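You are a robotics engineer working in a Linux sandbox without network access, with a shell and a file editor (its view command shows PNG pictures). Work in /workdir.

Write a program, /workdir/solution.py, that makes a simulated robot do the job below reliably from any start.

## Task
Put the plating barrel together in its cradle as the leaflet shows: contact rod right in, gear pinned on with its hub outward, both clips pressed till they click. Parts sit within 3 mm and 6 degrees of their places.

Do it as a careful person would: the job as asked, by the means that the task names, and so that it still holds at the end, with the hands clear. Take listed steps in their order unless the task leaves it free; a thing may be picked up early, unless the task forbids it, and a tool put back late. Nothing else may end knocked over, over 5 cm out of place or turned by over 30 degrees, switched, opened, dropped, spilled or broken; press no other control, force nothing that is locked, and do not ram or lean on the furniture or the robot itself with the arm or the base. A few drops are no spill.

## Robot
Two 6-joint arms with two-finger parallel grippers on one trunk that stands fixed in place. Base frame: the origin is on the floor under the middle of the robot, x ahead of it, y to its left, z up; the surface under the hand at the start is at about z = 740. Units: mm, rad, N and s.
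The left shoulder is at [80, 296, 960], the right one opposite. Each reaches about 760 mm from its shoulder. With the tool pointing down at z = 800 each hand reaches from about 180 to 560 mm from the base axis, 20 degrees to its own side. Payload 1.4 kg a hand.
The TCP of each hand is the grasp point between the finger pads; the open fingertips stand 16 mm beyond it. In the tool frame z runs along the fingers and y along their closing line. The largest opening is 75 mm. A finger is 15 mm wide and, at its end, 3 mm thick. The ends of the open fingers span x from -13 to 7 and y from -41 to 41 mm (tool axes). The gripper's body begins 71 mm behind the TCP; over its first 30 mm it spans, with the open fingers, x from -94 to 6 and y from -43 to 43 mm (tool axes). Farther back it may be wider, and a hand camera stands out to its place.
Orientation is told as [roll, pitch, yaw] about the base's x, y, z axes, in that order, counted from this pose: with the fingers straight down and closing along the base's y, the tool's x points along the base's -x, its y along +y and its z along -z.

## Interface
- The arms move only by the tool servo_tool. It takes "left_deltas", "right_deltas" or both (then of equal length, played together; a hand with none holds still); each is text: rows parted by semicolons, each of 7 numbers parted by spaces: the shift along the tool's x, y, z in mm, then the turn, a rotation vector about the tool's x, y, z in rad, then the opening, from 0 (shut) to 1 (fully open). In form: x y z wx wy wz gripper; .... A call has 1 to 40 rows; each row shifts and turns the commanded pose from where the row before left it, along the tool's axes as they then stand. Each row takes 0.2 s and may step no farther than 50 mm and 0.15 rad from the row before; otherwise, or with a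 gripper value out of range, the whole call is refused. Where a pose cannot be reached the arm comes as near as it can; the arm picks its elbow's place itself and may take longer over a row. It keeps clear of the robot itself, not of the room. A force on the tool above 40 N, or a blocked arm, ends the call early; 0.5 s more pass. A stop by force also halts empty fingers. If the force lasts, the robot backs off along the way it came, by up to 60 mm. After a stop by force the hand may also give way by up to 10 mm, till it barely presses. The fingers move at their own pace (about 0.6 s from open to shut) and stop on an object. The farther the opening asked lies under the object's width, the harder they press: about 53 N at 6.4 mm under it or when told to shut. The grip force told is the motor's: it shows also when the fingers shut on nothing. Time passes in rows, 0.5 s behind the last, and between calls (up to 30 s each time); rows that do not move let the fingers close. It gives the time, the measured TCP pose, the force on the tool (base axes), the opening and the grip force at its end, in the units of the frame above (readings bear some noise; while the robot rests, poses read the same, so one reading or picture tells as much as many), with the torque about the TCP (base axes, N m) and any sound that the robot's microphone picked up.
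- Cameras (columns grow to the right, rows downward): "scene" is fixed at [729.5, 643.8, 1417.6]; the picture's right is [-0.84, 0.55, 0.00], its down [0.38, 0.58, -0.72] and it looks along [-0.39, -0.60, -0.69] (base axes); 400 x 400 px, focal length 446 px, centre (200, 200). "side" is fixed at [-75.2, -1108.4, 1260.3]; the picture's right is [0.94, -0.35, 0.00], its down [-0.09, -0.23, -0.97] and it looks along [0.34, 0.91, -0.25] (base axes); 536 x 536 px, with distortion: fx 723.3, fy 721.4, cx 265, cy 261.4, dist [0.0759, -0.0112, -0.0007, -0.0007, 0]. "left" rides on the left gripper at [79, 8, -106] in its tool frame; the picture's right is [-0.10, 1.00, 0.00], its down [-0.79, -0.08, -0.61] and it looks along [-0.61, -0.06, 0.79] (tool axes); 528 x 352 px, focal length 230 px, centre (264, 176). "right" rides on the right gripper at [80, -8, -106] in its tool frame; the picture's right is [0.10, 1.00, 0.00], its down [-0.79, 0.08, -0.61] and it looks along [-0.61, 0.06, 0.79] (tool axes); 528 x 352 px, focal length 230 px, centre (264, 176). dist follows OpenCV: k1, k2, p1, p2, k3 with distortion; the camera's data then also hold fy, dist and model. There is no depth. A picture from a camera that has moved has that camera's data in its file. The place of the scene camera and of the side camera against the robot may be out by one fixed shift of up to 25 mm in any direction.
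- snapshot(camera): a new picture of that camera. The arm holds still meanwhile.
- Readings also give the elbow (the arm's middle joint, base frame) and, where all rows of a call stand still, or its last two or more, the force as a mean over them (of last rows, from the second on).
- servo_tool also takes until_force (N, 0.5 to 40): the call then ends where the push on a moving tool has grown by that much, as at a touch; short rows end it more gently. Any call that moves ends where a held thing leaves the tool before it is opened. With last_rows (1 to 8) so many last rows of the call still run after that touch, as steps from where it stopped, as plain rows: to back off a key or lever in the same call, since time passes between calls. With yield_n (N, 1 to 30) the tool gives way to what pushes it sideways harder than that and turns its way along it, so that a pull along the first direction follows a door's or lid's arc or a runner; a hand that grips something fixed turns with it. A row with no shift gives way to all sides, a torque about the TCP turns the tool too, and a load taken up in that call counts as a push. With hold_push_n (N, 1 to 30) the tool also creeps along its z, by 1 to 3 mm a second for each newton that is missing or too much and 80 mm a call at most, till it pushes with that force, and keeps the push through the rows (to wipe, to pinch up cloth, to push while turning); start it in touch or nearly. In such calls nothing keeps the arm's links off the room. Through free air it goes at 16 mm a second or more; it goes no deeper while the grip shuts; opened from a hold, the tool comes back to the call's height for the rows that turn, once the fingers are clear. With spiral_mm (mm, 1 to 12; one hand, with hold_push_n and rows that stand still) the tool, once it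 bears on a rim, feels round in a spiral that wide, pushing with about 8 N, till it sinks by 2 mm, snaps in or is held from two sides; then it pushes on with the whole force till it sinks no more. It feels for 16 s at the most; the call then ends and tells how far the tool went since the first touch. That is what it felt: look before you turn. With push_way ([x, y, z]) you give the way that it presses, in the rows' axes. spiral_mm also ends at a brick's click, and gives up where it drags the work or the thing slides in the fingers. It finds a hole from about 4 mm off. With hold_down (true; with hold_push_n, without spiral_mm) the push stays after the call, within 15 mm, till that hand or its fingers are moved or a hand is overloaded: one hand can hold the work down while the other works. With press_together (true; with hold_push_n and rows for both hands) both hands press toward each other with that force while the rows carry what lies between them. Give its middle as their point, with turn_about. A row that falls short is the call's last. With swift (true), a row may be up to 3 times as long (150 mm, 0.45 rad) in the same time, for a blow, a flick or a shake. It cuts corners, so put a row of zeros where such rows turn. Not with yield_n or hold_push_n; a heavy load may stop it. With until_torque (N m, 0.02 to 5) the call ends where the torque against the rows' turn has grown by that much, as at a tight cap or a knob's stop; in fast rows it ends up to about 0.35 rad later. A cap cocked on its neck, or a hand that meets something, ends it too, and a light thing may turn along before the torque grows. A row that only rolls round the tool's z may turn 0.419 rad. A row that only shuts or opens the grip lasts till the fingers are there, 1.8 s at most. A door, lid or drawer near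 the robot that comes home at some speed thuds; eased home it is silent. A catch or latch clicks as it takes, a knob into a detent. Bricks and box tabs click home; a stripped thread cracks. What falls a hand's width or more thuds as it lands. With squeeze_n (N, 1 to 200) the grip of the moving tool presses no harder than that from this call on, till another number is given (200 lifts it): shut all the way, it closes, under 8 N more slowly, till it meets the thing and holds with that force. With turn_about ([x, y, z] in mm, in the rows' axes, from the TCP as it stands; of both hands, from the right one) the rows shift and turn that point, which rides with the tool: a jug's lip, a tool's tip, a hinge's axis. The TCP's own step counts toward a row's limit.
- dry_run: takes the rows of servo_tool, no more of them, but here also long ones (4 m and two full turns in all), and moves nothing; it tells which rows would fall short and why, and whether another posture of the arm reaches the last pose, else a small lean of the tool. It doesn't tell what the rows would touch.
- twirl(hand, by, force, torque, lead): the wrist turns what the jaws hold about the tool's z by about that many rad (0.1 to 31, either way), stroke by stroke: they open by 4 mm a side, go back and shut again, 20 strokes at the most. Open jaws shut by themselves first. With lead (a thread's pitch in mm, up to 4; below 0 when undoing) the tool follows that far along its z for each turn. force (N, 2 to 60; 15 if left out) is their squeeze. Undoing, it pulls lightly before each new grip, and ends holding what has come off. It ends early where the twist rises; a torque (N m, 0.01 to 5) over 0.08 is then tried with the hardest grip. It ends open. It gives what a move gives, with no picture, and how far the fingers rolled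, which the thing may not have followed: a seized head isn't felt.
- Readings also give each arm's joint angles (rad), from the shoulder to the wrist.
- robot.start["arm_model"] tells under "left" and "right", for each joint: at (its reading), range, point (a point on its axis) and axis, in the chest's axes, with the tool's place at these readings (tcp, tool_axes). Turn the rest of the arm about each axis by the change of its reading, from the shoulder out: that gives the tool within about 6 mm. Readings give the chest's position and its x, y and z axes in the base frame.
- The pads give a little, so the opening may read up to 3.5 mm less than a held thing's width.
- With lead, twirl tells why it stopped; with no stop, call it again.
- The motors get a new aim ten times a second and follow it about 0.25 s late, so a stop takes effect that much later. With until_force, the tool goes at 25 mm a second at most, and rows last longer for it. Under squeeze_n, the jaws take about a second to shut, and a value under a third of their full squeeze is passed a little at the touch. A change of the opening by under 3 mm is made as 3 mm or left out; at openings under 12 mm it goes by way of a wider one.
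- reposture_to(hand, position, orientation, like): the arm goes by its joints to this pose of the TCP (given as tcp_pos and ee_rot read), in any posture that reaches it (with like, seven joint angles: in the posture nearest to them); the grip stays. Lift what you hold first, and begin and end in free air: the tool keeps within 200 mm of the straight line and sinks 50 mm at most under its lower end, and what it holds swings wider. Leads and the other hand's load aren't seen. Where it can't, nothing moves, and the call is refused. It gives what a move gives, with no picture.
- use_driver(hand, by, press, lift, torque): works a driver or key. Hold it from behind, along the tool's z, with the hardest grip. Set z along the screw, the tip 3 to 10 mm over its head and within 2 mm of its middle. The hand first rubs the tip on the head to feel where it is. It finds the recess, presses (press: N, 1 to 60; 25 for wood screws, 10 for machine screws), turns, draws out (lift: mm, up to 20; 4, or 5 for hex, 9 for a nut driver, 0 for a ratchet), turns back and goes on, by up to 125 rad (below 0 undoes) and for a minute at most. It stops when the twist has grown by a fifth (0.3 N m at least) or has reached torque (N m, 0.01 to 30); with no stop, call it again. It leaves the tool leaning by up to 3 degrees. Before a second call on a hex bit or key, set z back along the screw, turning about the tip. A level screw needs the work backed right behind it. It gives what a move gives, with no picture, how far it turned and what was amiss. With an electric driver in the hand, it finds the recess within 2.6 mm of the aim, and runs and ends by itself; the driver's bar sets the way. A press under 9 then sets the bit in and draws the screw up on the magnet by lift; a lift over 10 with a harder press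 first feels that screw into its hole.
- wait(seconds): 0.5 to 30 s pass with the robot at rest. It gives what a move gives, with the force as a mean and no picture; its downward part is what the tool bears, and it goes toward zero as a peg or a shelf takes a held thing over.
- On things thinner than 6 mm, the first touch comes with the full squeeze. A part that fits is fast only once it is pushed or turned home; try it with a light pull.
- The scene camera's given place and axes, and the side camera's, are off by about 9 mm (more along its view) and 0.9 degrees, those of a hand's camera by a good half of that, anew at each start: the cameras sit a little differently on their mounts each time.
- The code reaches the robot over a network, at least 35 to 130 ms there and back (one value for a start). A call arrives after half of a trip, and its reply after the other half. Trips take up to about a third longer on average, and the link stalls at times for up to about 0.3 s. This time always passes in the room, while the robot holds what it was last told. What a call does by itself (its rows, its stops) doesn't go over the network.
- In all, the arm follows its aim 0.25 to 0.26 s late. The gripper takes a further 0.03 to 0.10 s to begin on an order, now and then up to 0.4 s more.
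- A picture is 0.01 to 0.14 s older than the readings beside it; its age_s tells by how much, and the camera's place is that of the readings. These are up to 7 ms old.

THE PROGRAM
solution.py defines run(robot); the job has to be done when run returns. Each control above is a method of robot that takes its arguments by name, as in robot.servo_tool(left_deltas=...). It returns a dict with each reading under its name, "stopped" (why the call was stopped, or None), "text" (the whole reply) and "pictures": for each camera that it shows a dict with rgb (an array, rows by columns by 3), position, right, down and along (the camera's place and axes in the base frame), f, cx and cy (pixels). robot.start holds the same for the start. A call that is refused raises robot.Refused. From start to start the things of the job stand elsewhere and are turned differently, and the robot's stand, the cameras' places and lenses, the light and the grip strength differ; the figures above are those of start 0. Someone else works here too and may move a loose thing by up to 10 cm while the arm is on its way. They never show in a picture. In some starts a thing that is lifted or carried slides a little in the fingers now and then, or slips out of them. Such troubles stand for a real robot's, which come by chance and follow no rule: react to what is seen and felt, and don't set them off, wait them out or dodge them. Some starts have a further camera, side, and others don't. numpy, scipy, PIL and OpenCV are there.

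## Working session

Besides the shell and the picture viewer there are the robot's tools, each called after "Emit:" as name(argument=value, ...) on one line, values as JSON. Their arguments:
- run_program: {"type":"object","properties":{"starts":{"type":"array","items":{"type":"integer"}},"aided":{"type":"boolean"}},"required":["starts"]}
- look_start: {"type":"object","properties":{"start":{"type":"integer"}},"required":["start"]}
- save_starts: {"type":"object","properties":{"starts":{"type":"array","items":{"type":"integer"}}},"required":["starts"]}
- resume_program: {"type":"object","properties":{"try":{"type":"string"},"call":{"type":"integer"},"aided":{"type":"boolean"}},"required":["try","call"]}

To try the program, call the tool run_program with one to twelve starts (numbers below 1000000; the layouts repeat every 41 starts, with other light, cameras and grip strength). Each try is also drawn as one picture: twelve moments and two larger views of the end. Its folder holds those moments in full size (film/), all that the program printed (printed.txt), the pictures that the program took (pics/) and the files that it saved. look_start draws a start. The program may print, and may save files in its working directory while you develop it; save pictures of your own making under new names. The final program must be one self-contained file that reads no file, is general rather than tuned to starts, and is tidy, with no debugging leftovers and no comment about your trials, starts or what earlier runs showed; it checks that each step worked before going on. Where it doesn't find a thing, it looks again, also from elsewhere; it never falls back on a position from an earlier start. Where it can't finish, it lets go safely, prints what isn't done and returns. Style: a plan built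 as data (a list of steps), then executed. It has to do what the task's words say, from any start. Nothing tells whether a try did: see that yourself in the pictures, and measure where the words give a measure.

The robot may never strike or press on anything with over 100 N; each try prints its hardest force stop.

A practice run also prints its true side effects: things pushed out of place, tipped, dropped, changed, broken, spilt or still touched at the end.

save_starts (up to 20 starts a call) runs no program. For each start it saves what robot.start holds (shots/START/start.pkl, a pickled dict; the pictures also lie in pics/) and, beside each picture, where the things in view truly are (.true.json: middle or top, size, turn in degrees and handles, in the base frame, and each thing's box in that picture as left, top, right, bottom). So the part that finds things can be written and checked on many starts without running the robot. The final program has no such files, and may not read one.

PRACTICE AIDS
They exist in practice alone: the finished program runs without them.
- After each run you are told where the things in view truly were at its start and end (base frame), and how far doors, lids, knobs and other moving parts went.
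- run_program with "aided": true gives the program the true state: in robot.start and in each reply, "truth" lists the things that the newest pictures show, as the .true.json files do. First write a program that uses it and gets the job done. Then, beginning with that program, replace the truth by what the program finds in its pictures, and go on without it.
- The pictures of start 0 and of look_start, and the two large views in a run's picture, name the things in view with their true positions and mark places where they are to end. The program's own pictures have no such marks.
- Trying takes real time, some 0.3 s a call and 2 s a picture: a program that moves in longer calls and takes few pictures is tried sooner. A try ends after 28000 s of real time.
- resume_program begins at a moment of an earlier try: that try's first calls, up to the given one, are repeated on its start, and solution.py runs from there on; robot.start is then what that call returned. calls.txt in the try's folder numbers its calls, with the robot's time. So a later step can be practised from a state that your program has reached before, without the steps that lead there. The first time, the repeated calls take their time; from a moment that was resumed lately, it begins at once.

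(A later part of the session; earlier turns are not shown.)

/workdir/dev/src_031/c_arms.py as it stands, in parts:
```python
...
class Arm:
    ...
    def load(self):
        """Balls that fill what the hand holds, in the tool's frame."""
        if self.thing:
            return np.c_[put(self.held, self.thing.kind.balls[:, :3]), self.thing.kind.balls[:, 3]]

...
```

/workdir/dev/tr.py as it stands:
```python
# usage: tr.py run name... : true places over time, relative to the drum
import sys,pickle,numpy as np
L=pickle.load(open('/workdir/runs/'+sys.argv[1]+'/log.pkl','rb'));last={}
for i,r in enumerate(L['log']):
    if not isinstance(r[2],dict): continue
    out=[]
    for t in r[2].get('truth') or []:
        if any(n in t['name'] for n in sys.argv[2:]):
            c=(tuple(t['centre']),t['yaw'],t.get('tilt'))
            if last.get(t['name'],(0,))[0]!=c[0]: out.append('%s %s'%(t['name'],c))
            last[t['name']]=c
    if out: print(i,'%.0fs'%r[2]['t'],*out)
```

Emit:
run_program(starts=[1264,1266,1267,1268,1269,1255,1263,1291,1281,1286,1298,1305], aided=true)

```text
start 1264: the program ran to its end; ended at 889 s after 435 calls; force stops 0; side effects: none; picture: runs/035_start1264/film.png
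truly, at the start (base frame, mm): baffle plate middle [375.0, 130.0, 785.0], turned -90.0 degrees; contact rod middle [595.0, 174.0, 755.0], turned 90.0 degrees; drive gear middle [360.0, -187.0, 749.0], turned 52.0 degrees; lock pin middle [507.0, -314.0, 746.0], turned 111.0 degrees; barrel door middle [363.0, -22.0, 753.0], turned -80.0 degrees; door clip middle [504.0, -238.0, 755.0], turned -28.0 degrees; door clip middle [446.0, -209.0, 755.0], turned -163.0 degrees; barrel drum middle [495.0, -13.0, 814.0], turned -90.0 degrees
truly, at the end (base frame, mm): baffle plate middle [496.0, -1.0, 812.0], turned -93.0 degrees; contact rod middle [496.0, 43.0, 808.0], turned -8.0 degrees; drive gear middle [496.0, -95.0, 808.0], turned 151.0 degrees; lock pin middle [497.0, -112.0, 813.0], turned -167.0 degrees; barrel door middle [496.0, -1.0, 867.0], turned -90.0 degrees; door clip middle [496.0, -46.0, 867.0], turned -90.0 degrees; door clip middle [496.0, 44.0, 867.0], turned -89.0 degrees
The barrel is put together.
t 889 cpu 144 MB 255

start 1266: the program ran to its end; ended at 1040 s after 502 calls; force stops 0; side effects: none; picture: runs/035_start1266/film.png
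truly, at the start (base frame, mm): baffle plate middle [425.0, 230.0, 785.0], turned -90.0 degrees; contact rod middle [645.0, 274.0, 755.0], turned 90.0 degrees; drive gear middle [439.0, 2.0, 749.0], turned -58.0 degrees; lock pin middle [591.0, -172.0, 746.0], turned 2.0 degrees; barrel door middle [538.0, -256.0, 753.0], turned -11.0 degrees; door clip middle [546.0, -66.0, 755.0], turned 155.0 degrees; door clip middle [408.0, -97.0, 755.0], turned 169.0 degrees; barrel drum middle [545.0, 87.0, 814.0], turned -90.0 degrees
truly, at the end (base frame, mm): baffle plate middle [545.0, 100.0, 812.0], turned -98.0 degrees; contact rod middle [545.0, 143.0, 808.0], turned -175.0 degrees; drive gear middle [545.0, 5.0, 808.0], turned 153.0 degrees; lock pin middle [544.0, -12.0, 813.0], turned 167.0 degrees; barrel door middle [545.0, 100.0, 867.0], turned -90.0 degrees; door clip middle [545.0, 54.0, 867.0], turned 90.0 degrees; door clip middle [545.0, 144.0, 867.0], turned -90.0 degrees
The barrel is put together.
t 1040 cpu 148 MB 244

start 1267: the program ran to its end; ended at 914 s after 437 calls; force stops 0; side effects: none; picture: runs/035_start1267/film.png
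truly, at the start (base frame, mm): baffle plate middle [425.0, 130.0, 785.0], turned -90.0 degrees; contact rod middle [645.0, 174.0, 755.0], turned 90.0 degrees; drive gear middle [441.0, -243.0, 749.0], turned -40.0 degrees; lock pin middle [533.0, -188.0, 746.0], turned 86.0 degrees; barrel door middle [430.0, -32.0, 753.0], turned 100.0 degrees; door clip middle [416.0, -158.0, 755.0], turned -127.0 degrees; door clip middle [552.0, -269.0, 755.0], turned 76.0 degrees; barrel drum middle [545.0, -13.0, 814.0], turned -90.0 degrees
truly, at the end (base frame, mm): baffle plate middle [546.0, 0.0, 812.0], turned 116.0 degrees; contact rod middle [546.0, 43.0, 808.0], turned -179.0 degrees; drive gear middle [546.0, -95.0, 808.0], turned 154.0 degrees; lock pin middle [546.0, -112.0, 813.0], turned 168.0 degrees; barrel door middle [546.0, -1.0, 867.0], turned 90.0 degrees; door clip middle [546.0, -46.0, 867.0], turned -90.0 degrees; door clip middle [546.0, 44.0, 867.0], turned 90.0 degrees
The barrel is put together.
t 914 cpu 137 MB 259

start 1268: the program ran to its end; ended at 920 s after 438 calls; force stops 0; side effects: none; picture: runs/035_start1268/film.png
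truly, at the start (base frame, mm): baffle plate middle [325.0, 130.0, 785.0], turned -90.0 degrees; contact rod middle [545.0, 173.0, 755.0], turned 90.0 degrees; drive gear middle [290.0, -246.0, 749.0], turned 149.0 degrees; lock pin middle [548.0, -124.0, 746.0], turned -174.0 degrees; barrel door middle [351.0, 201.0, 753.0], turned 162.0 degrees; door clip middle [473.0, -172.0, 755.0], turned -87.0 degrees; door clip middle [402.0, -240.0, 755.0], turned -144.0 degrees; barrel drum middle [445.0, -13.0, 814.0], turned -90.0 degrees
truly, at the end (base frame, mm): baffle plate middle [444.0, -2.0, 812.0], turned -99.0 degrees; contact rod middle [444.0, 43.0, 808.0], turned -14.0 degrees; drive gear middle [444.0, -95.0, 808.0], turned 180.0 degrees; lock pin middle [444.0, -113.0, 813.0], turned -162.0 degrees; barrel door middle [444.0, -2.0, 867.0], turned 90.0 degrees; door clip middle [444.0, -46.0, 867.0], turned -90.0 degrees; door clip middle [444.0, 44.0, 867.0], turned -90.0 degrees
The barrel is put together.
t 920 cpu 152 MB 280

start 1269: the program ran to its end; ended at 866 s after 414 calls; force stops 0; side effects: none; picture: runs/035_start1269/film.png
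truly, at the start (base frame, mm): baffle plate middle [325.0, 180.0, 785.0], turned -90.0 degrees; contact rod middle [545.0, 224.0, 755.0], turned 90.0 degrees; drive gear middle [321.0, -55.0, 749.0], turned -20.0 degrees; lock pin middle [478.0, -230.0, 746.0], turned -163.0 degrees; barrel door middle [441.0, 248.0, 753.0], turned -137.0 degrees; door clip middle [542.0, -94.0, 755.0], turned 97.0 degrees; door clip middle [562.0, -214.0, 755.0], turned 111.0 degrees; barrel drum middle [445.0, 37.0, 814.0], turned -90.0 degrees
truly, at the end (base frame, mm): baffle plate middle [446.0, 50.0, 812.0], turned 98.0 degrees; contact rod middle [446.0, 93.0, 808.0], turned -9.0 degrees; drive gear middle [446.0, -45.0, 808.0], turned 180.0 degrees; lock pin middle [445.0, -62.0, 813.0], turned -177.0 degrees; barrel door middle [446.0, 49.0, 867.0], turned 90.0 degrees; door clip middle [446.0, 4.0, 867.0], turned 90.0 degrees; door clip middle [446.0, 94.0, 867.0], turned -90.0 degrees
The barrel is put together.
t 866 cpu 144 MB 262

start 1255: the program ran to its end; ended at 790 s after 419 calls; force stops 0; side effects: none; picture: runs/035_start1255/film.png
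truly, at the start (base frame, mm): baffle plate middle [425.0, 130.0, 785.0], turned -90.0 degrees; contact rod middle [645.0, 174.0, 755.0], turned 90.0 degrees; drive gear middle [431.0, -176.0, 749.0], turned 58.0 degrees; lock pin middle [634.0, -87.0, 746.0], turned 177.0 degrees; barrel door middle [415.0, 3.0, 753.0], turned -72.0 degrees; door clip middle [535.0, -217.0, 755.0], turned -148.0 degrees; door clip middle [519.0, -288.0, 755.0], turned 140.0 degrees
truly, at the end (base frame, mm): baffle plate middle [546.0, -1.0, 812.0], turned -97.0 degrees; contact rod middle [545.0, 43.0, 808.0], turned -2.0 degrees; drive gear middle [546.0, -95.0, 808.0], turned 151.0 degrees; lock pin middle [546.0, -113.0, 813.0], turned 148.0 degrees; barrel door middle [546.0, -1.0, 867.0], turned -90.0 degrees; door clip middle [546.0, -46.0, 867.0], turned -90.0 degrees; door clip middle [546.0, 44.0, 867.0], turned 89.0 degrees
The barrel is put together.
t 790 cpu 115 MB 257

start 1263: the program ran to its end; ended at 870 s after 447 calls; force stops 0; side effects: none; picture: runs/035_start1263/film.png
truly, at the start (base frame, mm): baffle plate middle [375.0, 130.0, 785.0], turned -90.0 degrees; contact rod middle [595.0, 173.0, 755.0], turned 90.0 degrees; drive gear middle [374.0, -122.0, 749.0], turned 11.0 degrees; lock pin middle [604.0, -74.0, 746.0], turned 143.0 degrees; barrel door middle [425.0, 250.0, 753.0], turned 169.0 degrees; door clip middle [423.0, -216.0, 755.0], turned -109.0 degrees; door clip middle [403.0, -307.0, 755.0], turned 1.0 degrees; barrel drum middle [495.0, -13.0, 814.0], turned -90.0 degrees
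truly, at the end (base frame, mm): baffle plate middle [496.0, -1.0, 812.0], turned -91.0 degrees; contact rod middle [496.0, 43.0, 808.0], turned -1.0 degrees; drive gear middle [496.0, -95.0, 808.0], turned 155.0 degrees; lock pin middle [496.0, -112.0, 813.0], turned 172.0 degrees; barrel door middle [496.0, -1.0, 867.0], turned 90.0 degrees; door clip middle [496.0, 44.0, 867.0], turned -90.0 degrees; door clip middle [496.0, -46.0, 867.0], turned -90.0 degrees
The barrel is put together.
t 870 cpu 126 MB 272

start 1291: the program ran to its end; ended at 1852 s after 608 calls; force stops 0; side effects: none; picture: runs/035_start1291/film.png
truly, at the start (base frame, mm): baffle plate middle [475.0, 180.0, 785.0], turned -90.0 degrees; contact rod middle [695.0, 223.0, 755.0], turned 90.0 degrees; drive gear middle [467.0, -78.0, 749.0], turned -78.0 degrees; lock pin middle [637.0, -65.0, 746.0], turned -69.0 degrees; barrel door middle [495.0, 64.0, 753.0], turned 96.0 degrees; door clip middle [569.0, -113.0, 755.0], turned -94.0 degrees; door clip middle [488.0, -214.0, 755.0], turned -178.0 degrees; barrel drum middle [595.0, 37.0, 814.0], turned -90.0 degrees
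truly, at the end (base frame, mm): baffle plate middle [596.0, 51.0, 812.0], turned -94.0 degrees; contact rod middle [596.0, 95.0, 808.0], turned -178.0 degrees; drive gear middle [596.0, -43.0, 808.0], turned 180.0 degrees; lock pin middle [600.0, -43.0, 761.0], turned 132.0 degrees; barrel door middle [495.0, 64.0, 753.0], turned 96.0 degrees; door clip middle [587.0, -209.0, 747.0], turned 89.0 degrees; door clip middle [488.0, -214.0, 755.0], turned -178.0 degrees
pin through the shaft: the pin is not in its place
pin through the shaft: the pin was not found
pin through the shaft: the pin was not found
pin through the shaft: the pin was not found
pin through the shaft: the pin was not found
pin through the shaft: the pin was not found
pin through the shaft: the pin was not found
pin through the shaft: the pin was not found
gave up on the pin
Not done: pin through the shaft; door onto the collar; clip at the gear's end; clip at the rod's end
t 1852 cpu 398 MB 349

start 1281: the program ran to its end; ended at 1023 s after 487 calls; force stops 0; side effects: none; picture: runs/035_start1281/film.png
truly, at the start (base frame, mm): baffle plate middle [425.0, 230.0, 785.0], turned -90.0 degrees; contact rod middle [645.0, 273.0, 755.0], turned 90.0 degrees; drive gear middle [416.0, -45.0, 749.0], turned -67.0 degrees; lock pin middle [639.0, 1.0, 746.0], turned -96.0 degrees; barrel door middle [427.0, 114.0, 753.0], turned -73.0 degrees; door clip middle [521.0, -64.0, 755.0], turned -110.0 degrees; door clip middle [554.0, -217.0, 755.0], turned -25.0 degrees; barrel drum middle [545.0, 87.0, 814.0], turned -90.0 degrees
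truly, at the end (base frame, mm): baffle plate middle [546.0, 99.0, 812.0], turned -98.0 degrees; contact rod middle [546.0, 143.0, 808.0], turned -4.0 degrees; drive gear middle [546.0, 5.0, 808.0], turned -69.0 degrees; lock pin middle [546.0, -13.0, 813.0], turned 78.0 degrees; barrel door middle [546.0, 98.0, 867.0], turned -90.0 degrees; door clip middle [546.0, 144.0, 867.0], turned -90.0 degrees; door clip middle [546.0, 54.0, 867.0], turned -90.0 degrees
door onto the collar: the door is not where it was
The barrel is put together.
t 1023 cpu 165 MB 261

start 1286: the program ran to its end; ended at 916 s after 438 calls; force stops 0; side effects: none; picture: runs/035_start1286/film.png
truly, at the start (base frame, mm): baffle plate middle [375.0, 180.0, 785.0], turned -90.0 degrees; contact rod middle [595.0, 223.0, 755.0], turned 90.0 degrees; drive gear middle [385.0, -81.0, 749.0], turned 114.0 degrees; lock pin middle [649.0, -228.0, 746.0], turned -109.0 degrees; barrel door middle [491.0, 239.0, 753.0], turned 111.0 degrees; door clip middle [505.0, -185.0, 755.0], turned -63.0 degrees; door clip middle [504.0, -236.0, 755.0], turned -107.0 degrees
truly, at the end (base frame, mm): baffle plate middle [496.0, 49.0, 812.0], turned 96.0 degrees; contact rod middle [496.0, 93.0, 808.0], turned -1.0 degrees; drive gear middle [496.0, -45.0, 808.0], turned 146.0 degrees; lock pin middle [496.0, -62.0, 813.0], turned -174.0 degrees; barrel door middle [496.0, 50.0, 867.0], turned 90.0 degrees; door clip middle [496.0, 94.0, 867.0], turned 90.0 degrees; door clip middle [496.0, 4.0, 867.0], turned -91.0 degrees
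The barrel is put together.
t 916 cpu 145 MB 257

start 1298: the program ran to its end; ended at 46 s after 15 calls; force stops 0; side effects: none; picture: runs/035_start1298/film.png
truly, at the start (base frame, mm): baffle plate middle [275.0, 280.0, 785.0], turned -90.0 degrees; contact rod middle [495.0, 323.0, 755.0], turned 90.0 degrees; drive gear middle [251.0, 19.0, 749.0], turned 6.0 degrees; lock pin middle [493.0, 147.0, 746.0], turned 176.0 degrees; barrel door middle [268.0, 191.0, 753.0], turned -172.0 degrees; door clip middle [446.0, -6.0, 755.0], turned -76.0 degrees; door clip middle [274.0, -40.0, 755.0], turned -90.0 degrees; barrel drum middle [395.0, 137.0, 814.0], turned -90.0 degrees; barrel leaflet middle [631.0, 120.0, 873.0], turned -91.0 degrees
truly, at the end (base frame, mm): baffle plate middle [275.0, 280.0, 785.0], turned -90.0 degrees; contact rod middle [495.0, 323.0, 755.0], turned 90.0 degrees; drive gear middle [251.0, 19.0, 749.0], turned 6.0 degrees; lock pin middle [493.0, 147.0, 746.0], turned 176.0 degrees; barrel door middle [268.0, 191.0, 753.0], turned -172.0 degrees; door clip middle [446.0, -6.0, 755.0], turned -76.0 degrees; door clip middle [274.0, -40.0, 755.0], turned -90.0 degrees
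the left arm fell short
Not done: baffle into its slot; contact rod right in; gear onto the shaft, hub outward; pin through the shaft; door onto the collar; clip at the gear's end; clip at the rod's end
t 46 cpu 10 MB 154

start 1305: the program ran to its end; ended at 990 s after 502 calls; force stops 0; side effects: none; picture: runs/035_start1305/film.png
truly, at the start (base frame, mm): baffle plate middle [375.0, 130.0, 785.0], turned -90.0 degrees; contact rod middle [595.0, 174.0, 755.0], turned 90.0 degrees; drive gear middle [360.0, -187.0, 749.0], turned 52.0 degrees; lock pin middle [507.0, -314.0, 746.0], turned 111.0 degrees; barrel door middle [363.0, -22.0, 753.0], turned -80.0 degrees; door clip middle [504.0, -238.0, 755.0], turned -28.0 degrees; door clip middle [446.0, -209.0, 755.0], turned -163.0 degrees; barrel drum middle [495.0, -13.0, 814.0], turned -90.0 degrees
truly, at the end (base frame, mm): baffle plate middle [495.0, -1.0, 812.0], turned 92.0 degrees; contact rod middle [495.0, 43.0, 808.0], turned -1.0 degrees; drive gear middle [495.0, -95.0, 808.0], turned 139.0 degrees; lock pin middle [495.0, -113.0, 813.0], turned -172.0 degrees; barrel door middle [495.0, -1.0, 867.0], turned -90.0 degrees; door clip middle [495.0, 44.0, 867.0], turned 90.0 degrees; door clip middle [495.0, -46.0, 867.0], turned 90.0 degrees
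The barrel is put together.
t 990 cpu 146 MB 259
```

```bash
cd /workdir; cat src/g_look.py; python - <<'E'
import pickle,numpy as np
L=pickle.load(open('/workdir/runs/035_start1298/log.pkl','rb'))
for i,r in enumerate(L['log']):
    x=r[2];print(i,r[0],list(r[1])[:2] if isinstance(r[1],dict) else '',x.get('t'),x.get('left_joint angles'),x.get('left_tcp_pos'))
    if 'out of reach' in x.get('text',''): print(x['text'][:900])
E
```

```text
def from_above(steepness):
    return lambda directions: -np.abs(directions[:, 2] - steepness)


class Looker(Mover):
    """Finds the drum, by it the errors of the arms and of their cameras, and then the loose parts."""

    def __init__(self, robot):
        super().__init__(robot)
        self.sights = [Sight(arm, robot.start["pictures"][hand]) for hand, arm in self.arms.items()]
        self.drum, self.hints = None, []
        unknown = blocks(((200, 1200), (-900, 900), (TABLE, TABLE + 130)))
        unknown.solid([(x, y, z) for x, z in ((510, TABLE), (1200, TABLE), (1200, 1660)) for y in (-900, 900)])
        self.fixtures["unknown"] = (unknown, HERE)

    def snap(self, arm):
        return Sight(arm, self.robot.snapshot(camera=arm.hand)["pictures"][arm.hand])

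    def in_the_way(self, but=()):
        """The things that are known well enough to count as covers."""
        fixed = [each for name, each in self.fixtures.items() if name not in ("robot", "unknown", *but)]
        return fixed + [(thing.kind.shape, thing.pose) for thing in self.things
                        if thing.trust > 0.2 and thing.state != "held" and thing not in but]

    def vantages(self, arm, target, distances, margin, count=1500):
        """Free postures in which the hand's camera has the target clear of the fingers, and the camera's poses."""
        draw = self.random.uniform
        turns = (spin(2, draw(-np.pi, np.pi, count)) @ spin(0, self.random.normal(0, 0.35, count))
                 @ spin(1, draw(-0.9, 0.7, count)) @ DOWN @ arm.mount)
        rays = unit(np.c_[draw(-0.25, 0.25, count), draw(-0.42, -0.2, count), np.ones(count)])
        turns[:, :3, 3] = target
        cameras = turns @ shift(-rays * draw(*distances, (count, 1)))
        postures, reach = arm.reach(cameras @ inv(arm.mount))
        good = (reach > 0.12) & (postures[:, 2] > STRETCHED)
        good[good] = self.room(arm, postures[good], 75, alone=not self.other(arm).thing) > margin
        return postures[good], cameras[good]

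    def take(self, arm):
        """Make way for this arm, unless the other is at work."""
        if not self.other(arm).thing:
            self.park(self.other(arm))

    def look_at(self, target, distances, liking, but=()):
        """Take a picture of the target with a free hand; liking rates the directions from the target to the camera."""
        blockers, choices = self.in_the_way(but), []
        blockers += [(gripper_shape(arm.side, arm.width), arm.tool()) for arm in self.arms.values() if arm.thing]
        for arm in [arm for arm in self.arms.values() if not arm.thing]:
            postures, cameras = self.vantages(arm, target, distances, 24)
            merits = (liking(unit(cameras[:, :3, 3] - target)) + self.random.normal(0, 0.04, len(cameras))
                      - 0.06 * np.abs(postures - arm.posture).max(1)
                      + 0.1 * arm.side * np.tanh((target[1] - self.drum[1, 3]) / 100))
            choices += [(merits[k], arm, postures[k], cameras[k, :3, 3]) for k in np.argsort(-merits)[:60]]
        unblocked = ((arm, posture) for _, arm, posture, eye in sorted(choices, key=lambda choice: -choice[0])
                     if not any(shape.hides(put(inv(pose), eye), put(inv(pose), target[None]))[0]
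                                for shape, pose in blockers))
        for arm, posture in itertools.islice(unblocked, 3):
            self.take(arm)
            arm.opening = 75
            with suppress(NoWay):
                self.travel(arm, posture)
                return self.snap(arm)
        return self.look_at(target, 1.3 * np.array(distances), liking, but) if distances[0] < 250 else None

    # ---- the drum and the arms' errors

    def seat_camera(self, arm):
        """Where the camera sits on the hand, from the fingers in its pictures."""
        pictures = [s.picture for s in self.sights if s.arm is arm and s.width > 74]
        edges = gripper_shape(arm.side, 75)
        edges.solids = []
        nominal = inv(nominal_mount(arm.side))
        moves = shift(*combos(np.arange(-12, 12.1, 1.5), np.arange(-12, 12.1, 1.5), np.arange(-21, 22, 3)))
        guesses = [inv(arm.mount)] + pictures[-1].search(edges, nominal, moves, keep=2)
        prior = sure(8, 8, 8, 0.008, 0.008, 0.008)
        fits = [Fit(edges, pictures, (), guess, nominal, prior, BLURS) for guess in guesses]
        arm.mount = inv(max(fits, key=lambda fit: fit.quality).pose)

    def spot_drum(self, sight, places, reach):
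        prior = sure(*[reach] * 3, *[reach / 600] * 3)
        fit = max((sight.fit(DRUM, place, sight.covers(), prior, reach, (4, *BLURS)) for place in places),
                  key=lambda fit: fit.quality * min(1, fit.amount / 100))
        if fit.quality > 0.37 and fit.amount > 100:
            sight.drum = fit
        return sight.drum

    def calibrate(self):
        """The drum's place and the arms' errors that best explain all sights of the drum."""
        groups = []
        for arm in self.arms.values():
            seen = [s for s in self.sights if s.arm is arm and s.drum]
            spread = [np.linalg.inv(s.drum.information + sure(*[9] * 3, *[0.05] * 3))
                      + np.diag(np.square([0.4] * 3 + [0.002] * 3)) for s in seen]
            groups.append((arm, np.array([s.posture for s in seen]), np.array([s.drum.pose for s in seen]), spread))

        def unpack(x):
            return shift(x[36], x[37], TABLE + 68) @ spin(2, x[38]), x[:36].reshape(2, 18) * Arm.DOUBT

        def misses(x):
            drum, errors = unpack(x)
            out = [x[:36]]
            for (arm, postures, views, spread), e in zip(groups, errors):
                if len(views):
                    miss = untwist(inv(arm.frames(postures, e)[-1] @ arm.mount @ views) @ drum)
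                    out.append(np.linalg.solve(np.linalg.cholesky(spread), miss[..., None]).ravel())
            return np.concatenate(out)

        guess = np.r_[np.concatenate([arm.errors / Arm.DOUBT for arm in self.arms.values()]), self.drum[:2, 3], 0]
        self.drum, errors = unpack(least_squares(misses, guess, loss="soft_l1", f_scale=2.5, x_scale="jac").x)
        for arm, e in zip(self.arms.values(), errors):
            arm.errors = e
        self.fixtures.update(drum=(DRUM, self.drum), jig=(JIG, self.drum))

    def find_drum(self):
        middle = (490, 50, TABLE + 68)
        places = shift(*combos((-95, 0, 95), (-100, 0, 100), [0])) @ shift(middle)
        for attempt in range(6):
            arm = self.arms[HANDS[attempt % 2]]
            postures, cameras = self.vantages(arm, middle, (340, 400), 40)
            steep = unit(cameras[:, :3, 3] - middle)[:, 2]
            self.take(arm)
            self.travel(arm, postures[np.argmax(steep - 0.15 * np.abs(postures - arm.posture).max(1))], 40)
            sight = self.snap(arm)
            self.sights.append(sight)
            self.seat_camera(arm)
            if self.spot_drum(sight, places, 60):
                self.drum = sight.camera @ sight.drum.pose
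                self.calibrate()
                unknown = blocks(((-300, 600), (-900, 900), (-68, 22)))
                behind = ((130, -68), (325, 200), (600, 200), (600, -68))
                unknown.solid([(x, y, z) for x, z in behind for y in (-330, 330)])
                self.fixtures["unknown"] = (unknown, self.drum)
                return
        raise Trouble("the drum was not found")

    def learn_arm(self, arm, wanted=7):
        """Look at the drum in very different postures."""
        self.take(arm)
        for _ in range(wanted + 5):
            seen = [s.posture for s in self.sights if s.arm is arm and s.drum]
            if len(seen) >= wanted:
                break
            margin = 25 if len(seen) > 2 else 45
            postures, _ = self.vantages(arm, self.drum[:3, 3], (210, 330), margin)
            changes = (postures[:, None] - np.array(seen or [arm.posture])) * [3, 2, 2, 1, 1.5, 0.7]
            novelty = np.minimum(np.linalg.norm(changes, axis=2).min(1), 2.2) * bool(seen)
            effort = np.abs(postures - arm.posture).max(1)
            self.travel(arm, postures[np.argmax(novelty - 0.35 * effort)], margin)
            self.sights.append(self.snap(arm))
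            if not seen:
                self.seat_camera(arm)
            if self.spot_drum(self.sights[-1], [self.drum], 20 if len(seen) > 2 else 45):
                self.calibrate()
        if len(seen) < 4:
            raise Trouble(f"the {arm.hand} camera did not show the drum")
        self.seat_camera(arm)
        self.calibrate()
        self.learn_cast(arm)

    def learn_cast(self, arm):
        """The chroma that this camera gives to the lit parts of the drum."""
        points, samples = put(self.drum, np.c_[tuple(combos(range(-21, 22, 7), range(-66, 67, 6), (0, 20, 45)))]), []
        for sight in self.sights:
            if sight.arm is arm and sight.drum:
                pixels = sight.picture.project(put(inv(sight.camera), points[sight.shows(points, sight.covers())]))
                light = sight.picture.at(sight.picture.rgb, pixels).max(1)
                lit = pixels[(light > np.median(light)) & (light < 245)]
                samples.append(sight.picture.at(sight.picture.chroma, lit))
        arm.cast = tuple(np.median(np.vstack(samples), 0))

    def find_leaflet(self):
        """The leaflet is only an obstacle. Without a clear sight of it, all the room behind the drum counts as one."""
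        x, y, yaw = combos(np.arange(125, 200, 4), np.arange(-130, 131, 5), np.arange(-5, 6) * DEG)
        poses, marks, total = self.drum @ shift(x, y, -68) @ spin(2, yaw), 0, 0
        for sight in self.sights:
            back = inv(sight.camera)
            points, _, normals, weights = sight.picture.outline(LEAFLET, back @ poses[len(poses) // 2],
                                                                sight.covers(self.in_the_way()))
            if len(points) > 10:
                marks += weights.sum() * sight.picture.agreement(sight.picture.project(put(back @ poses, points)),
                                                                 normals, weights, 2.5)
                total += weights.sum()
        if np.max(marks) > 0.3 * total:
            self.fixtures["leaflet"] = (LEAFLET, poses[np.argmax(marks)])
        else:
            behind = Shape(8.0)
            behind.solid(put(poses[np.abs(x - 145) < 2], np.vstack(LEAFLET.hulls)).reshape(-1, 3).round())
            self.fixtures["leaflet"] = (behind, HERE)

    # ---- the loose parts

    def on_table(self, point):
        x, y, _ = put(inv(self.drum), point)
        return -200 < x < 400 and -560 < y < 340

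    def scan(self, sight, kinds):
        """Bring the places of the loose parts of these kinds up to date from one picture."""
        for kind in kinds:
            things = [thing for thing in self.things if thing.kind is kind and thing.state == "loose"]
            covers = sight.covers(self.in_the_way(things), 2.0) if things else None
            for thing in things:
                if thing.pose is not None and sight.distance(thing.middle) < 330:
                    mark, pose = sight.find_again(thing, covers, 5)
                    if mark > FAIR:
                        self.note(thing, sight, mark, pose)
                    elif sight.shows(put(thing.pose, kind.marks), covers).mean() > 0.8:
                        thing.trust *= 0.4
            for patch in sight.leads(kind, covers) if things else ():
                place = sight.on_level(patch, TABLE + 10).mean(0)
                known = any(thing.sight is sight and sight.explains(kind, thing.pose, patch) > 0.6 for thing in things)
                if known and sight.distance(place) > 250 or not self.on_table(place):
                    continue
                mark, pose = sight.recognise(kind, kind.rests[0], patch, covers)
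                if mark and kind.holder and things[0].moved:
                    mark *= gap(pose, self.fixtures.get(kind.name + " holder", (None, pose))[1])[0] < 15
                for rest in (*kind.rests[1:], *kind.falls) if any(thing.upset for thing in things) else ():
                    other, lying = sight.recognise(kind, rest, patch, covers, True)
                    if other > 1.15 * mark:
                        mark, pose = other / 1.1, lying
                if mark > FAIR:
                    near = [thing for thing in things if thing.pose is not None
                            and np.linalg.norm(thing.middle - put(pose, kind.middle)) < 0.45 * kind.size]
                    self.note(min(near or things, key=lambda thing: thing.trust), sight, mark, pose, True)
                elif mark > FAINT and not known:
                    self.hints.append((mark, kind, place))

    def note(self, thing, sight, mark, pose, rival=False):
        trust = mark * min(1, 240 / sight.distance(pose[:3, 3])) ** 0.5
        if trust > thing.trust * (1 if rival or thing.sight is sight else 0.85):
            thing.pose, thing.trust, thing.sight = pose, trust, sight
            kind = thing.kind
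            if kind.holder and abs(pose[2, 3] - TABLE - kind.rests[0][2, 3]) < 3.5 and not thing.moved:
                self.fixtures[kind.name + " holder"] = (kind.holder, pose)

    def search(self, missing, near=None, looks=16):
        """Look over the table, first around the place given and by turns at hints, while missing() lists any kinds."""
        spots = put(self.drum, np.c_[tuple(combos(range(-165, 300, 25), range(-480, 320, 25), [-58]))])
        centre, width = (put(self.drum, (0, -50, 0)), (170, 270)) if near is None else (near, (110, 110))
        unseen = 1 / (1 + (((spots - centre)[:, :2] / width) ** 2).sum(1)) ** 2
        unseen[clearance(spots[:, None], 0, [(*self.fixtures[name], 0) for name in ("drum", "leaflet")]) < 8] = 0
        close, visited = np.linalg.norm(spots[:, None] - spots, axis=2) < 110, []
        for look in range(looks):
            if not missing():
                break
            best = np.argmax((close @ unseen) * (unseen > 0.3 * unseen.max()))
            hints = [(mark, place) for mark, kind, place in self.hints
                     if kind in missing() and all(np.linalg.norm(place - other) > 40 for other in visited)]
            if hints and look % 2 == (near is None):
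                visited.append(max(hints, key=lambda hint: hint[0])[1])
                sight = self.look_at(visited[-1], (160, 230), from_above(0.92))
            else:
                sight = self.look_at(spots[best], (220, 300), from_above(0.95))
                unseen[close[best]] *= 0.8 if sight else 0.2
            if sight:
                self.scan(sight, KINDS)
                rays = spots - sight.camera[:3, 3]
                plain = (np.linalg.norm(rays, axis=1) < 380) & (unit(rays)[:, 2] < -0.6)
                unseen[plain & sight.shows(spots, sight.covers(self.in_the_way(), 6))] *= 0.12
        self.hints.clear()

    def survey(self):
        self.find_drum()
        for arm in self.arms.values():
            self.learn_arm(arm)
        self.find_leaflet()
        self.sights.clear()
        self.search(lambda: [thing.kind for thing in self.things if thing.trust < FAIR], looks=10)
        del self.fixtures["unknown"]

    def locate(self, kind):
        """A loose part of this kind, freshly seen from close by."""
        things = [thing for thing in self.things if thing.kind is kind and thing.state == "loose"]

        def likeliest():
            return max(things, key=lambda thing: thing.trust)

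        def missing():
            return [kind] * int(likeliest().trust < 0.15)

        for _ in range(6):
            if missing():
                lost = likeliest()
                lost.upset = True
                self.search(missing, None if lost.pose is None else lost.middle)
            if missing():
                break
            thing, reach = likeliest(), 120 + 0.5 * kind.size
            self.hints.clear()
            steepness = 0.75 if kind is BAFFLE else 0.92
            sight = self.look_at(thing.middle, (reach, reach + 50), from_above(steepness), things)
            if sight:
                for each in things:
                    each.trust = min(each.trust, FAIR)
                self.scan(sight, [kind] + [other for other in KINDS if other is not kind])
                if likeliest().sight is sight and likeliest().trust > FAIR:
                    thing = likeliest()
                    thing.pose = sight.tell_apart(kind, thing.pose, sight.covers(self.in_the_way([thing])))
                    return thing
            thing.trust *= 0.75
        raise Trouble(f"the {kind.name} was not found")
0 servo_tool ['right_deltas'] 4.5 [0.026, -0.08, 0.0, 1.74, 1.473, 1.56, 0.019] [266.1, 292.1, 1020.1]
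1 servo_tool ['left_deltas'] 9.5 [0.675, 0.513, 0.0, 1.019, 1.234, 1.822, -0.838] [455.1, 76.6, 1037.5]
2 snapshot ['camera'] None None None
3 servo_tool ['left_deltas'] 18.4 [0.093, 0.284, 0.0, 1.566, 1.29, 1.253, -0.351] [360.5, 234.4, 967.1]
4 snapshot ['camera'] None None None
5 servo_tool ['left_deltas'] 23.6 [0.705, 0.098, 0.0, 2.077, 0.77, 1.792, -0.953] [335.9, 159.1, 904.5]
6 snapshot ['camera'] None None None
7 servo_tool ['left_deltas'] 27.7 [0.208, -0.469, 0.0, 2.66, 0.215, 1.243, -1.569] [350.7, 226.4, 920.0]
8 snapshot ['camera'] None None None
9 servo_tool ['left_deltas'] 32.0 [-0.377, -0.166, 0.0, 2.342, 0.981, 0.719, -1.464] [285.1, 285.3, 913.9]
10 snapshot ['camera'] None None None
11 servo_tool ['left_deltas'] 37.9 [1.243, -0.162, 0.0, 2.398, 0.829, 2.313, 0.302] [215.6, 162.0, 908.4]
12 snapshot ['camera'] None None None
13 servo_tool ['left_deltas'] 39.8 [1.107, -0.298, 0.0, 2.491, 0.726, 2.257, 0.253] [227.9, 181.3, 904.3]
t: 39.8
left_tcp_pos: [227.9, 181.3, 904.3]
left_ee_rot: [0.623, -0.377, -0.897]
left_force: [0.2, -2.6, 1.3]
left_torque: [0.02, -0.05, 0.05]
left_gripper_width: 74.9
left_gripper_force: 0.1
left_joint angles: [1.107, -0.298, 0.0, 2.491, 0.726, 2.257, 0.253]
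left_elbow: [34.2, 351.0, 1212.1]
left hand out of reach, approached as far as the arm can: row 3 (row 3: the arm would meet the robot's body; short by 4.0 mm and 0.035 rad)
right_tcp_pos: [376.7, -454.8, 1283.5]
right_ee_rot: [-0.049, -1.39, -0.405]
right_force: [0.1, 0.1, -0.1]
right_torque: [0.0, 0.07, -0.03]
right_gripper_width: 74.9
right_gripper_force: 0.0
right_joint angles: [-0.452, -0.346, 0.0, 1.461, 0.637, 1.574, -0.009]
right_elbow: [-1.9, -269.9, 1208.0]
left joints allow a turn about the tool's z of: [2.618, -1.92]
chest position: [-0.1, 0.0, 960.1]
chest axes: [[1.0, 0.0, 0.0], [0.0, 1.0, 0.0], [0.0, 0.0, 1.0]]
14 servo_tool ['left_deltas'] 45.5 [-0.45, -0.339, 0.0, 1.478, 0.628, 1.566, 0.014] [381.8, 453.6, 1276.1]
```

```bash
cd /workdir; sed -n '/STEP 3/,$p' runs/035_start1291/trace.txt | cut -c1-260 | head -120; python dev/tr.py 035_start1291 pin | tail -40
```

```text
207  470s STEP 3 pin through the shaft
209  474s locate pin 0.36 [45 -117 -62] [ 4.6 -1.3  0.5]
209  474s choose right detour merit -3.8 width 7 lean 48 spot cpu 84
209  474s rake
217  504s  lower -0.1 miss [0.0 -1.0 -0.5] F [-7 -2 2]
219  511s raked [18 -115 -62] [('[0.44 -0.35 -0.11 -0.94 0.01 0.00]', '[0 0 -0]'), ('[0.28 0.87 -0.00 -1.58 0.26 -0.41]', '[4 1 -3]')]
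221  516s locate pin 0.44 [38 -111 -62] [1.4 2.5 0.4]
221  516s choose left direct merit -inf width 13 lean -84 spot cpu 105
221  516s rake
229  550s  lower 0.9 miss [-0.2 0.5 -1.0] F [-8 -1 2]
231  557s raked [7 -106 -62] [('[0.44 -0.35 -0.12 -0.94 0.01 0.00]', '[-1 -0 -0]'), ('[0.25 0.88 0.06 -1.69 0.38 -0.49]', '[4 3 -2]')]
233  564s locate pin 0.44 [31 -109 -62] [ 2.8 -1.5  0.4]
233  564s choose left direct merit -inf width 13 lean -84 spot cpu 128
233  564s rake
241  596s  lower -0.5 miss [-1.2 -0.1 -0.7] F [-4 -2 2]
243  602s raked [48 -127 -62] [('[0.44 -0.35 -0.12 -0.94 0.01 0.00]', '[0 0 -0]'), ('[0.28 0.90 0.15 -1.91 0.04 -1.25]', '[4 2 -3]')]
246  612s locate pin 0.46 [34 -115 -62] [1.9 2.7 0.4]
246  612s choose left direct merit -inf width 13 lean -84 spot cpu 149
246  612s rake
254  648s  lower 0.2 miss [0.4 0.3 0.2] F [-4 -2 2]
256  654s raked [45 -138 -62] [('[0.44 -0.35 -0.12 -0.94 0.00 0.00]', '[-0 0 0]'), ('[0.21 0.90 0.12 -1.84 0.20 -1.10]', '[5 1 -3]')]
260  667s locate pin 0.46 [32 -135 -62] [ 1.7 -1.1  0.4]
260  667s choose right detour merit -2.2 width 7 lean 42 spot cpu 173
262  678s  pregrasp q 0.38 [-0.2 -4.0 -2.1][-2.0 -0.2 -0.0] [4.1 2.7 0.6]
269  686s  lower 1.7 miss [-0.0 -0.2 -1.7] F [-1 1 2]
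270  688s  grip 0 -> 2.5
273  696s  held 0.00 tip [0.0 0.0 0.0] turn [0.0 0.0 0.0] w 2.5 DOUBT
283  706s  lower 1.0 miss [-0.1 -0.4 -1.0] F [-0 -0 2]
285  708s  grip 22 -> 22.5
288  713s locate pin 0.33 [-133 -138 -62] [ 2.1 -2.5  0.5]
288  713s choose right detour merit 0.7 width 13 lean 36 spot cpu 185
290  726s  pregrasp q 0.45 [0.1 -0.8 3.1][0.4 -0.0 -0.0] [-0.8 -1.3  0.3]
297  733s  lower 0.6 miss [-0.3 -0.5 -0.6] F [0 -1 1]
298  734s  grip 0 -> 11.2
301  743s  held 0.50 tip [-0.6 -0.0 -0.2] turn [0.0 -0.0 -0.0] w 11.2 
308  751s  lower 10.5 miss [-0.5 -1.3 -10.5] F [-0 -0 5]
310  753s  grip 31 -> 31.2
313  757s locate pin 0.46 [-13 -284 -62] [ 5.1  2.4 -5.6]
313  757s choose right direct merit 0.4 width 13 lean -18 spot cpu 190
316  773s  pregrasp q 0.37 [-0.0 -1.6 3.3][-0.8 0.1 -0.0] [ 2.6 -0.3 -5.5]
323  781s  lower 3.0 miss [0.3 0.2 -3.0] F [-0 -0 1]
324  782s  grip 0 -> 11.5
329  797s   move 35:35.6[-0.1 0.4]F1 x2 aside [0.0 0.0 0.0] trim [-1.6 -0.3 -2.0]
330  797s  held 0.47 tip [0.1 0.8 -0.2] turn [-0.2 0.0 0.5] w 11.5 
330  797s  drum 0.46/77  mouth [2.2 0.9 0.2] [-0.3 -0.0 0.0]
330  797s  measured True ERR [1.3 6.8 -0.3]
333  801s   move 29:28.7[0.5 0.0]F2 x3 aside [0.0 0.0 0.0] trim [-1.2 -0.8 -2.0]
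334  801s  drum 0.51/67  mouth [2.3 0.9 -0.1] [-0.1 -0.0 -0.0]
335  802s   move 28:28.6[0.2 -0.0]F1 x1 aside [0.0 0.0 0.0] trim [-1.2 -0.8 -2.0]
344  811s  advance True 25:26.7[-0.0 0.1]F3 23:23.8[-0.6 0.5]F1 20:22.4[-0.4 -0.2]F3 18:19.1[-0.1 0.5]F2 15:17.9[-0.8 0.5]F2 13:14.7[-0.9 0.3]F3 5:8.7[0.8 -0.5]F4 0:5.3[2.1 -1.2]F4 -2:2.6[2.9 -1.7]F5
345  812s  push True 
346  813s  grip 32 -> 31.5
349  820s  drum 0.60/232  mouth [1.4 1.8 0.3] [0.0 -0.2 0.2]
349  820s inspect False q 0.13 [0.3 -0.5 3.9] [0.4 0.4 0.0] [([5.0, -93.0, -47.0], 132.0, 177)]
351  823s  drum 0.49/184  mouth [1.4 1.2 1.6] [0.2 -0.4 0.0]
351  823s inspect False q 0.13 [0.2 -0.2 9.3] [0.6 0.2 0.0] [([5.0, -93.0, -47.0], 132.0, 177)]
353  827s  drum 0.68/158  mouth [1.2 1.0 0.7] [-0.1 -0.2 0.2]
353  827s inspect False q 0.18 [-0.5 0.6 16.2] [0.1 0.1 -0.0] [([5.0, -93.0, -47.0], 132.0, 177)]
355  830s  drum 0.70/103  mouth [1.4 1.4 1.8] [-0.0 -0.2 0.1]
355  830s inspect False q 0.15 [-0.6 0.7 27.9] [0.0 -0.3 0.0] [([5.0, -93.0, -47.0], 132.0, 177)]
357  837s  drum 0.60/225  mouth [2.4 -0.3 0.0] [0.1 -0.2 -0.1]
357  837s inspect False q 0.17 [0.0 0.1 28.1] [0.2 -0.1 -0.0] [([5.0, -93.0, -47.0], 132.0, 177)]
359  841s  drum 0.57/153  mouth [0.7 0.6 0.2] [-0.2 -0.2 0.1]
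359  841s inspect False q 0.18 [0.1 -0.2 -0.1] [0.2 0.0 -0.0] [([5.0, -93.0, -47.0], 132.0, 177)]
359  841s TROUBLE Trouble('the pin is not in its place')
413 1056s TROUBLE Trouble('the pin was not found')
456 1218s TROUBLE Trouble('the pin was not found')
474 1294s TROUBLE Trouble('the pin was not found')
511 1459s TROUBLE Trouble('the pin was not found')
552 1637s TROUBLE Trouble('the pin was not found')
565 1668s TROUBLE Trouble('the pin was not found')
606 1842s TROUBLE Trouble('the pin was not found')
273 697s lock pin ((460.0, -85.0, 788.0), 80.0, 90)
274 698s lock pin ((460.0, -85.0, 786.0), 80.0, 90)
275 699s lock pin ((460.0, -85.0, 784.0), 80.0, 90)
276 700s lock pin ((459.0, -86.0, 780.0), 80.0, 90)
277 701s lock pin ((460.0, -86.0, 773.0), 80.0, 90)
278 702s lock pin ((460.0, -87.0, 767.0), 80.0, 90)
279 703s lock pin ((461.0, -86.0, 761.0), 80.0, 90)
280 704s lock pin ((461.0, -86.0, 755.0), 80.0, 90)
281 705s lock pin ((461.0, -86.0, 751.0), 80.0, 90)
282 706s lock pin ((461.0, -86.0, 749.0), 80.0, 91)
284 708s lock pin ((461.0, -87.0, 746.0), 80.0, 90)
297 734s lock pin ((461.0, -86.0, 746.0), 80.0, 90)
298 736s lock pin ((462.0, -86.0, 784.0), 80.0, 90)
299 743s lock pin ((580.0, -243.0, 792.0), 166.0, 89)
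301 745s lock pin ((579.0, -243.0, 785.0), 166.0, 89)
302 746s lock pin ((579.0, -243.0, 781.0), 166.0, 89)
303 746s lock pin ((579.0, -243.0, 776.0), 166.0, 89)
304 748s lock pin ((578.0, -242.0, 769.0), 166.0, 90)
305 749s lock pin ((580.0, -242.0, 765.0), 166.0, 90)
306 750s lock pin ((579.0, -242.0, 758.0), 166.0, 90)
307 751s lock pin ((580.0, -241.0, 756.0), 167.0, 90)
309 753s lock pin ((580.0, -236.0, 752.0), 175.0, 108)
324 784s lock pin ((580.0, -236.0, 786.0), 174.0, 107)
325 792s lock pin ((589.0, -81.0, 875.0), -54.0, 25)
326 795s lock pin ((595.0, -69.0, 864.0), -48.0, 17)
327 796s lock pin ((594.0, -69.0, 851.0), -48.0, 17)
328 797s lock pin ((592.0, -68.0, 848.0), -48.0, 17)
330 799s lock pin ((593.0, -68.0, 842.0), -47.0, 17)
331 800s lock pin ((596.0, -67.0, 843.0), -47.0, 17)
332 801s lock pin ((595.0, -67.0, 841.0), -47.0, 17)
335 804s lock pin ((595.0, -67.0, 839.0), -47.0, 17)
336 804s lock pin ((594.0, -68.0, 836.0), -47.0, 16)
337 805s lock pin ((595.0, -67.0, 835.0), -47.0, 16)
338 806s lock pin ((595.0, -67.0, 832.0), -47.0, 16)
339 807s lock pin ((594.0, -67.0, 830.0), -47.0, 17)
340 808s lock pin ((594.0, -67.0, 827.0), -47.0, 17)
341 809s lock pin ((596.0, -69.0, 822.0), -47.0, 16)
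342 810s lock pin ((598.0, -70.0, 818.0), -48.0, 16)
343 811s lock pin ((598.0, -71.0, 816.0), -48.0, 16)
345 813s lock pin ((600.0, -43.0, 761.0), 132.0, 177)
```

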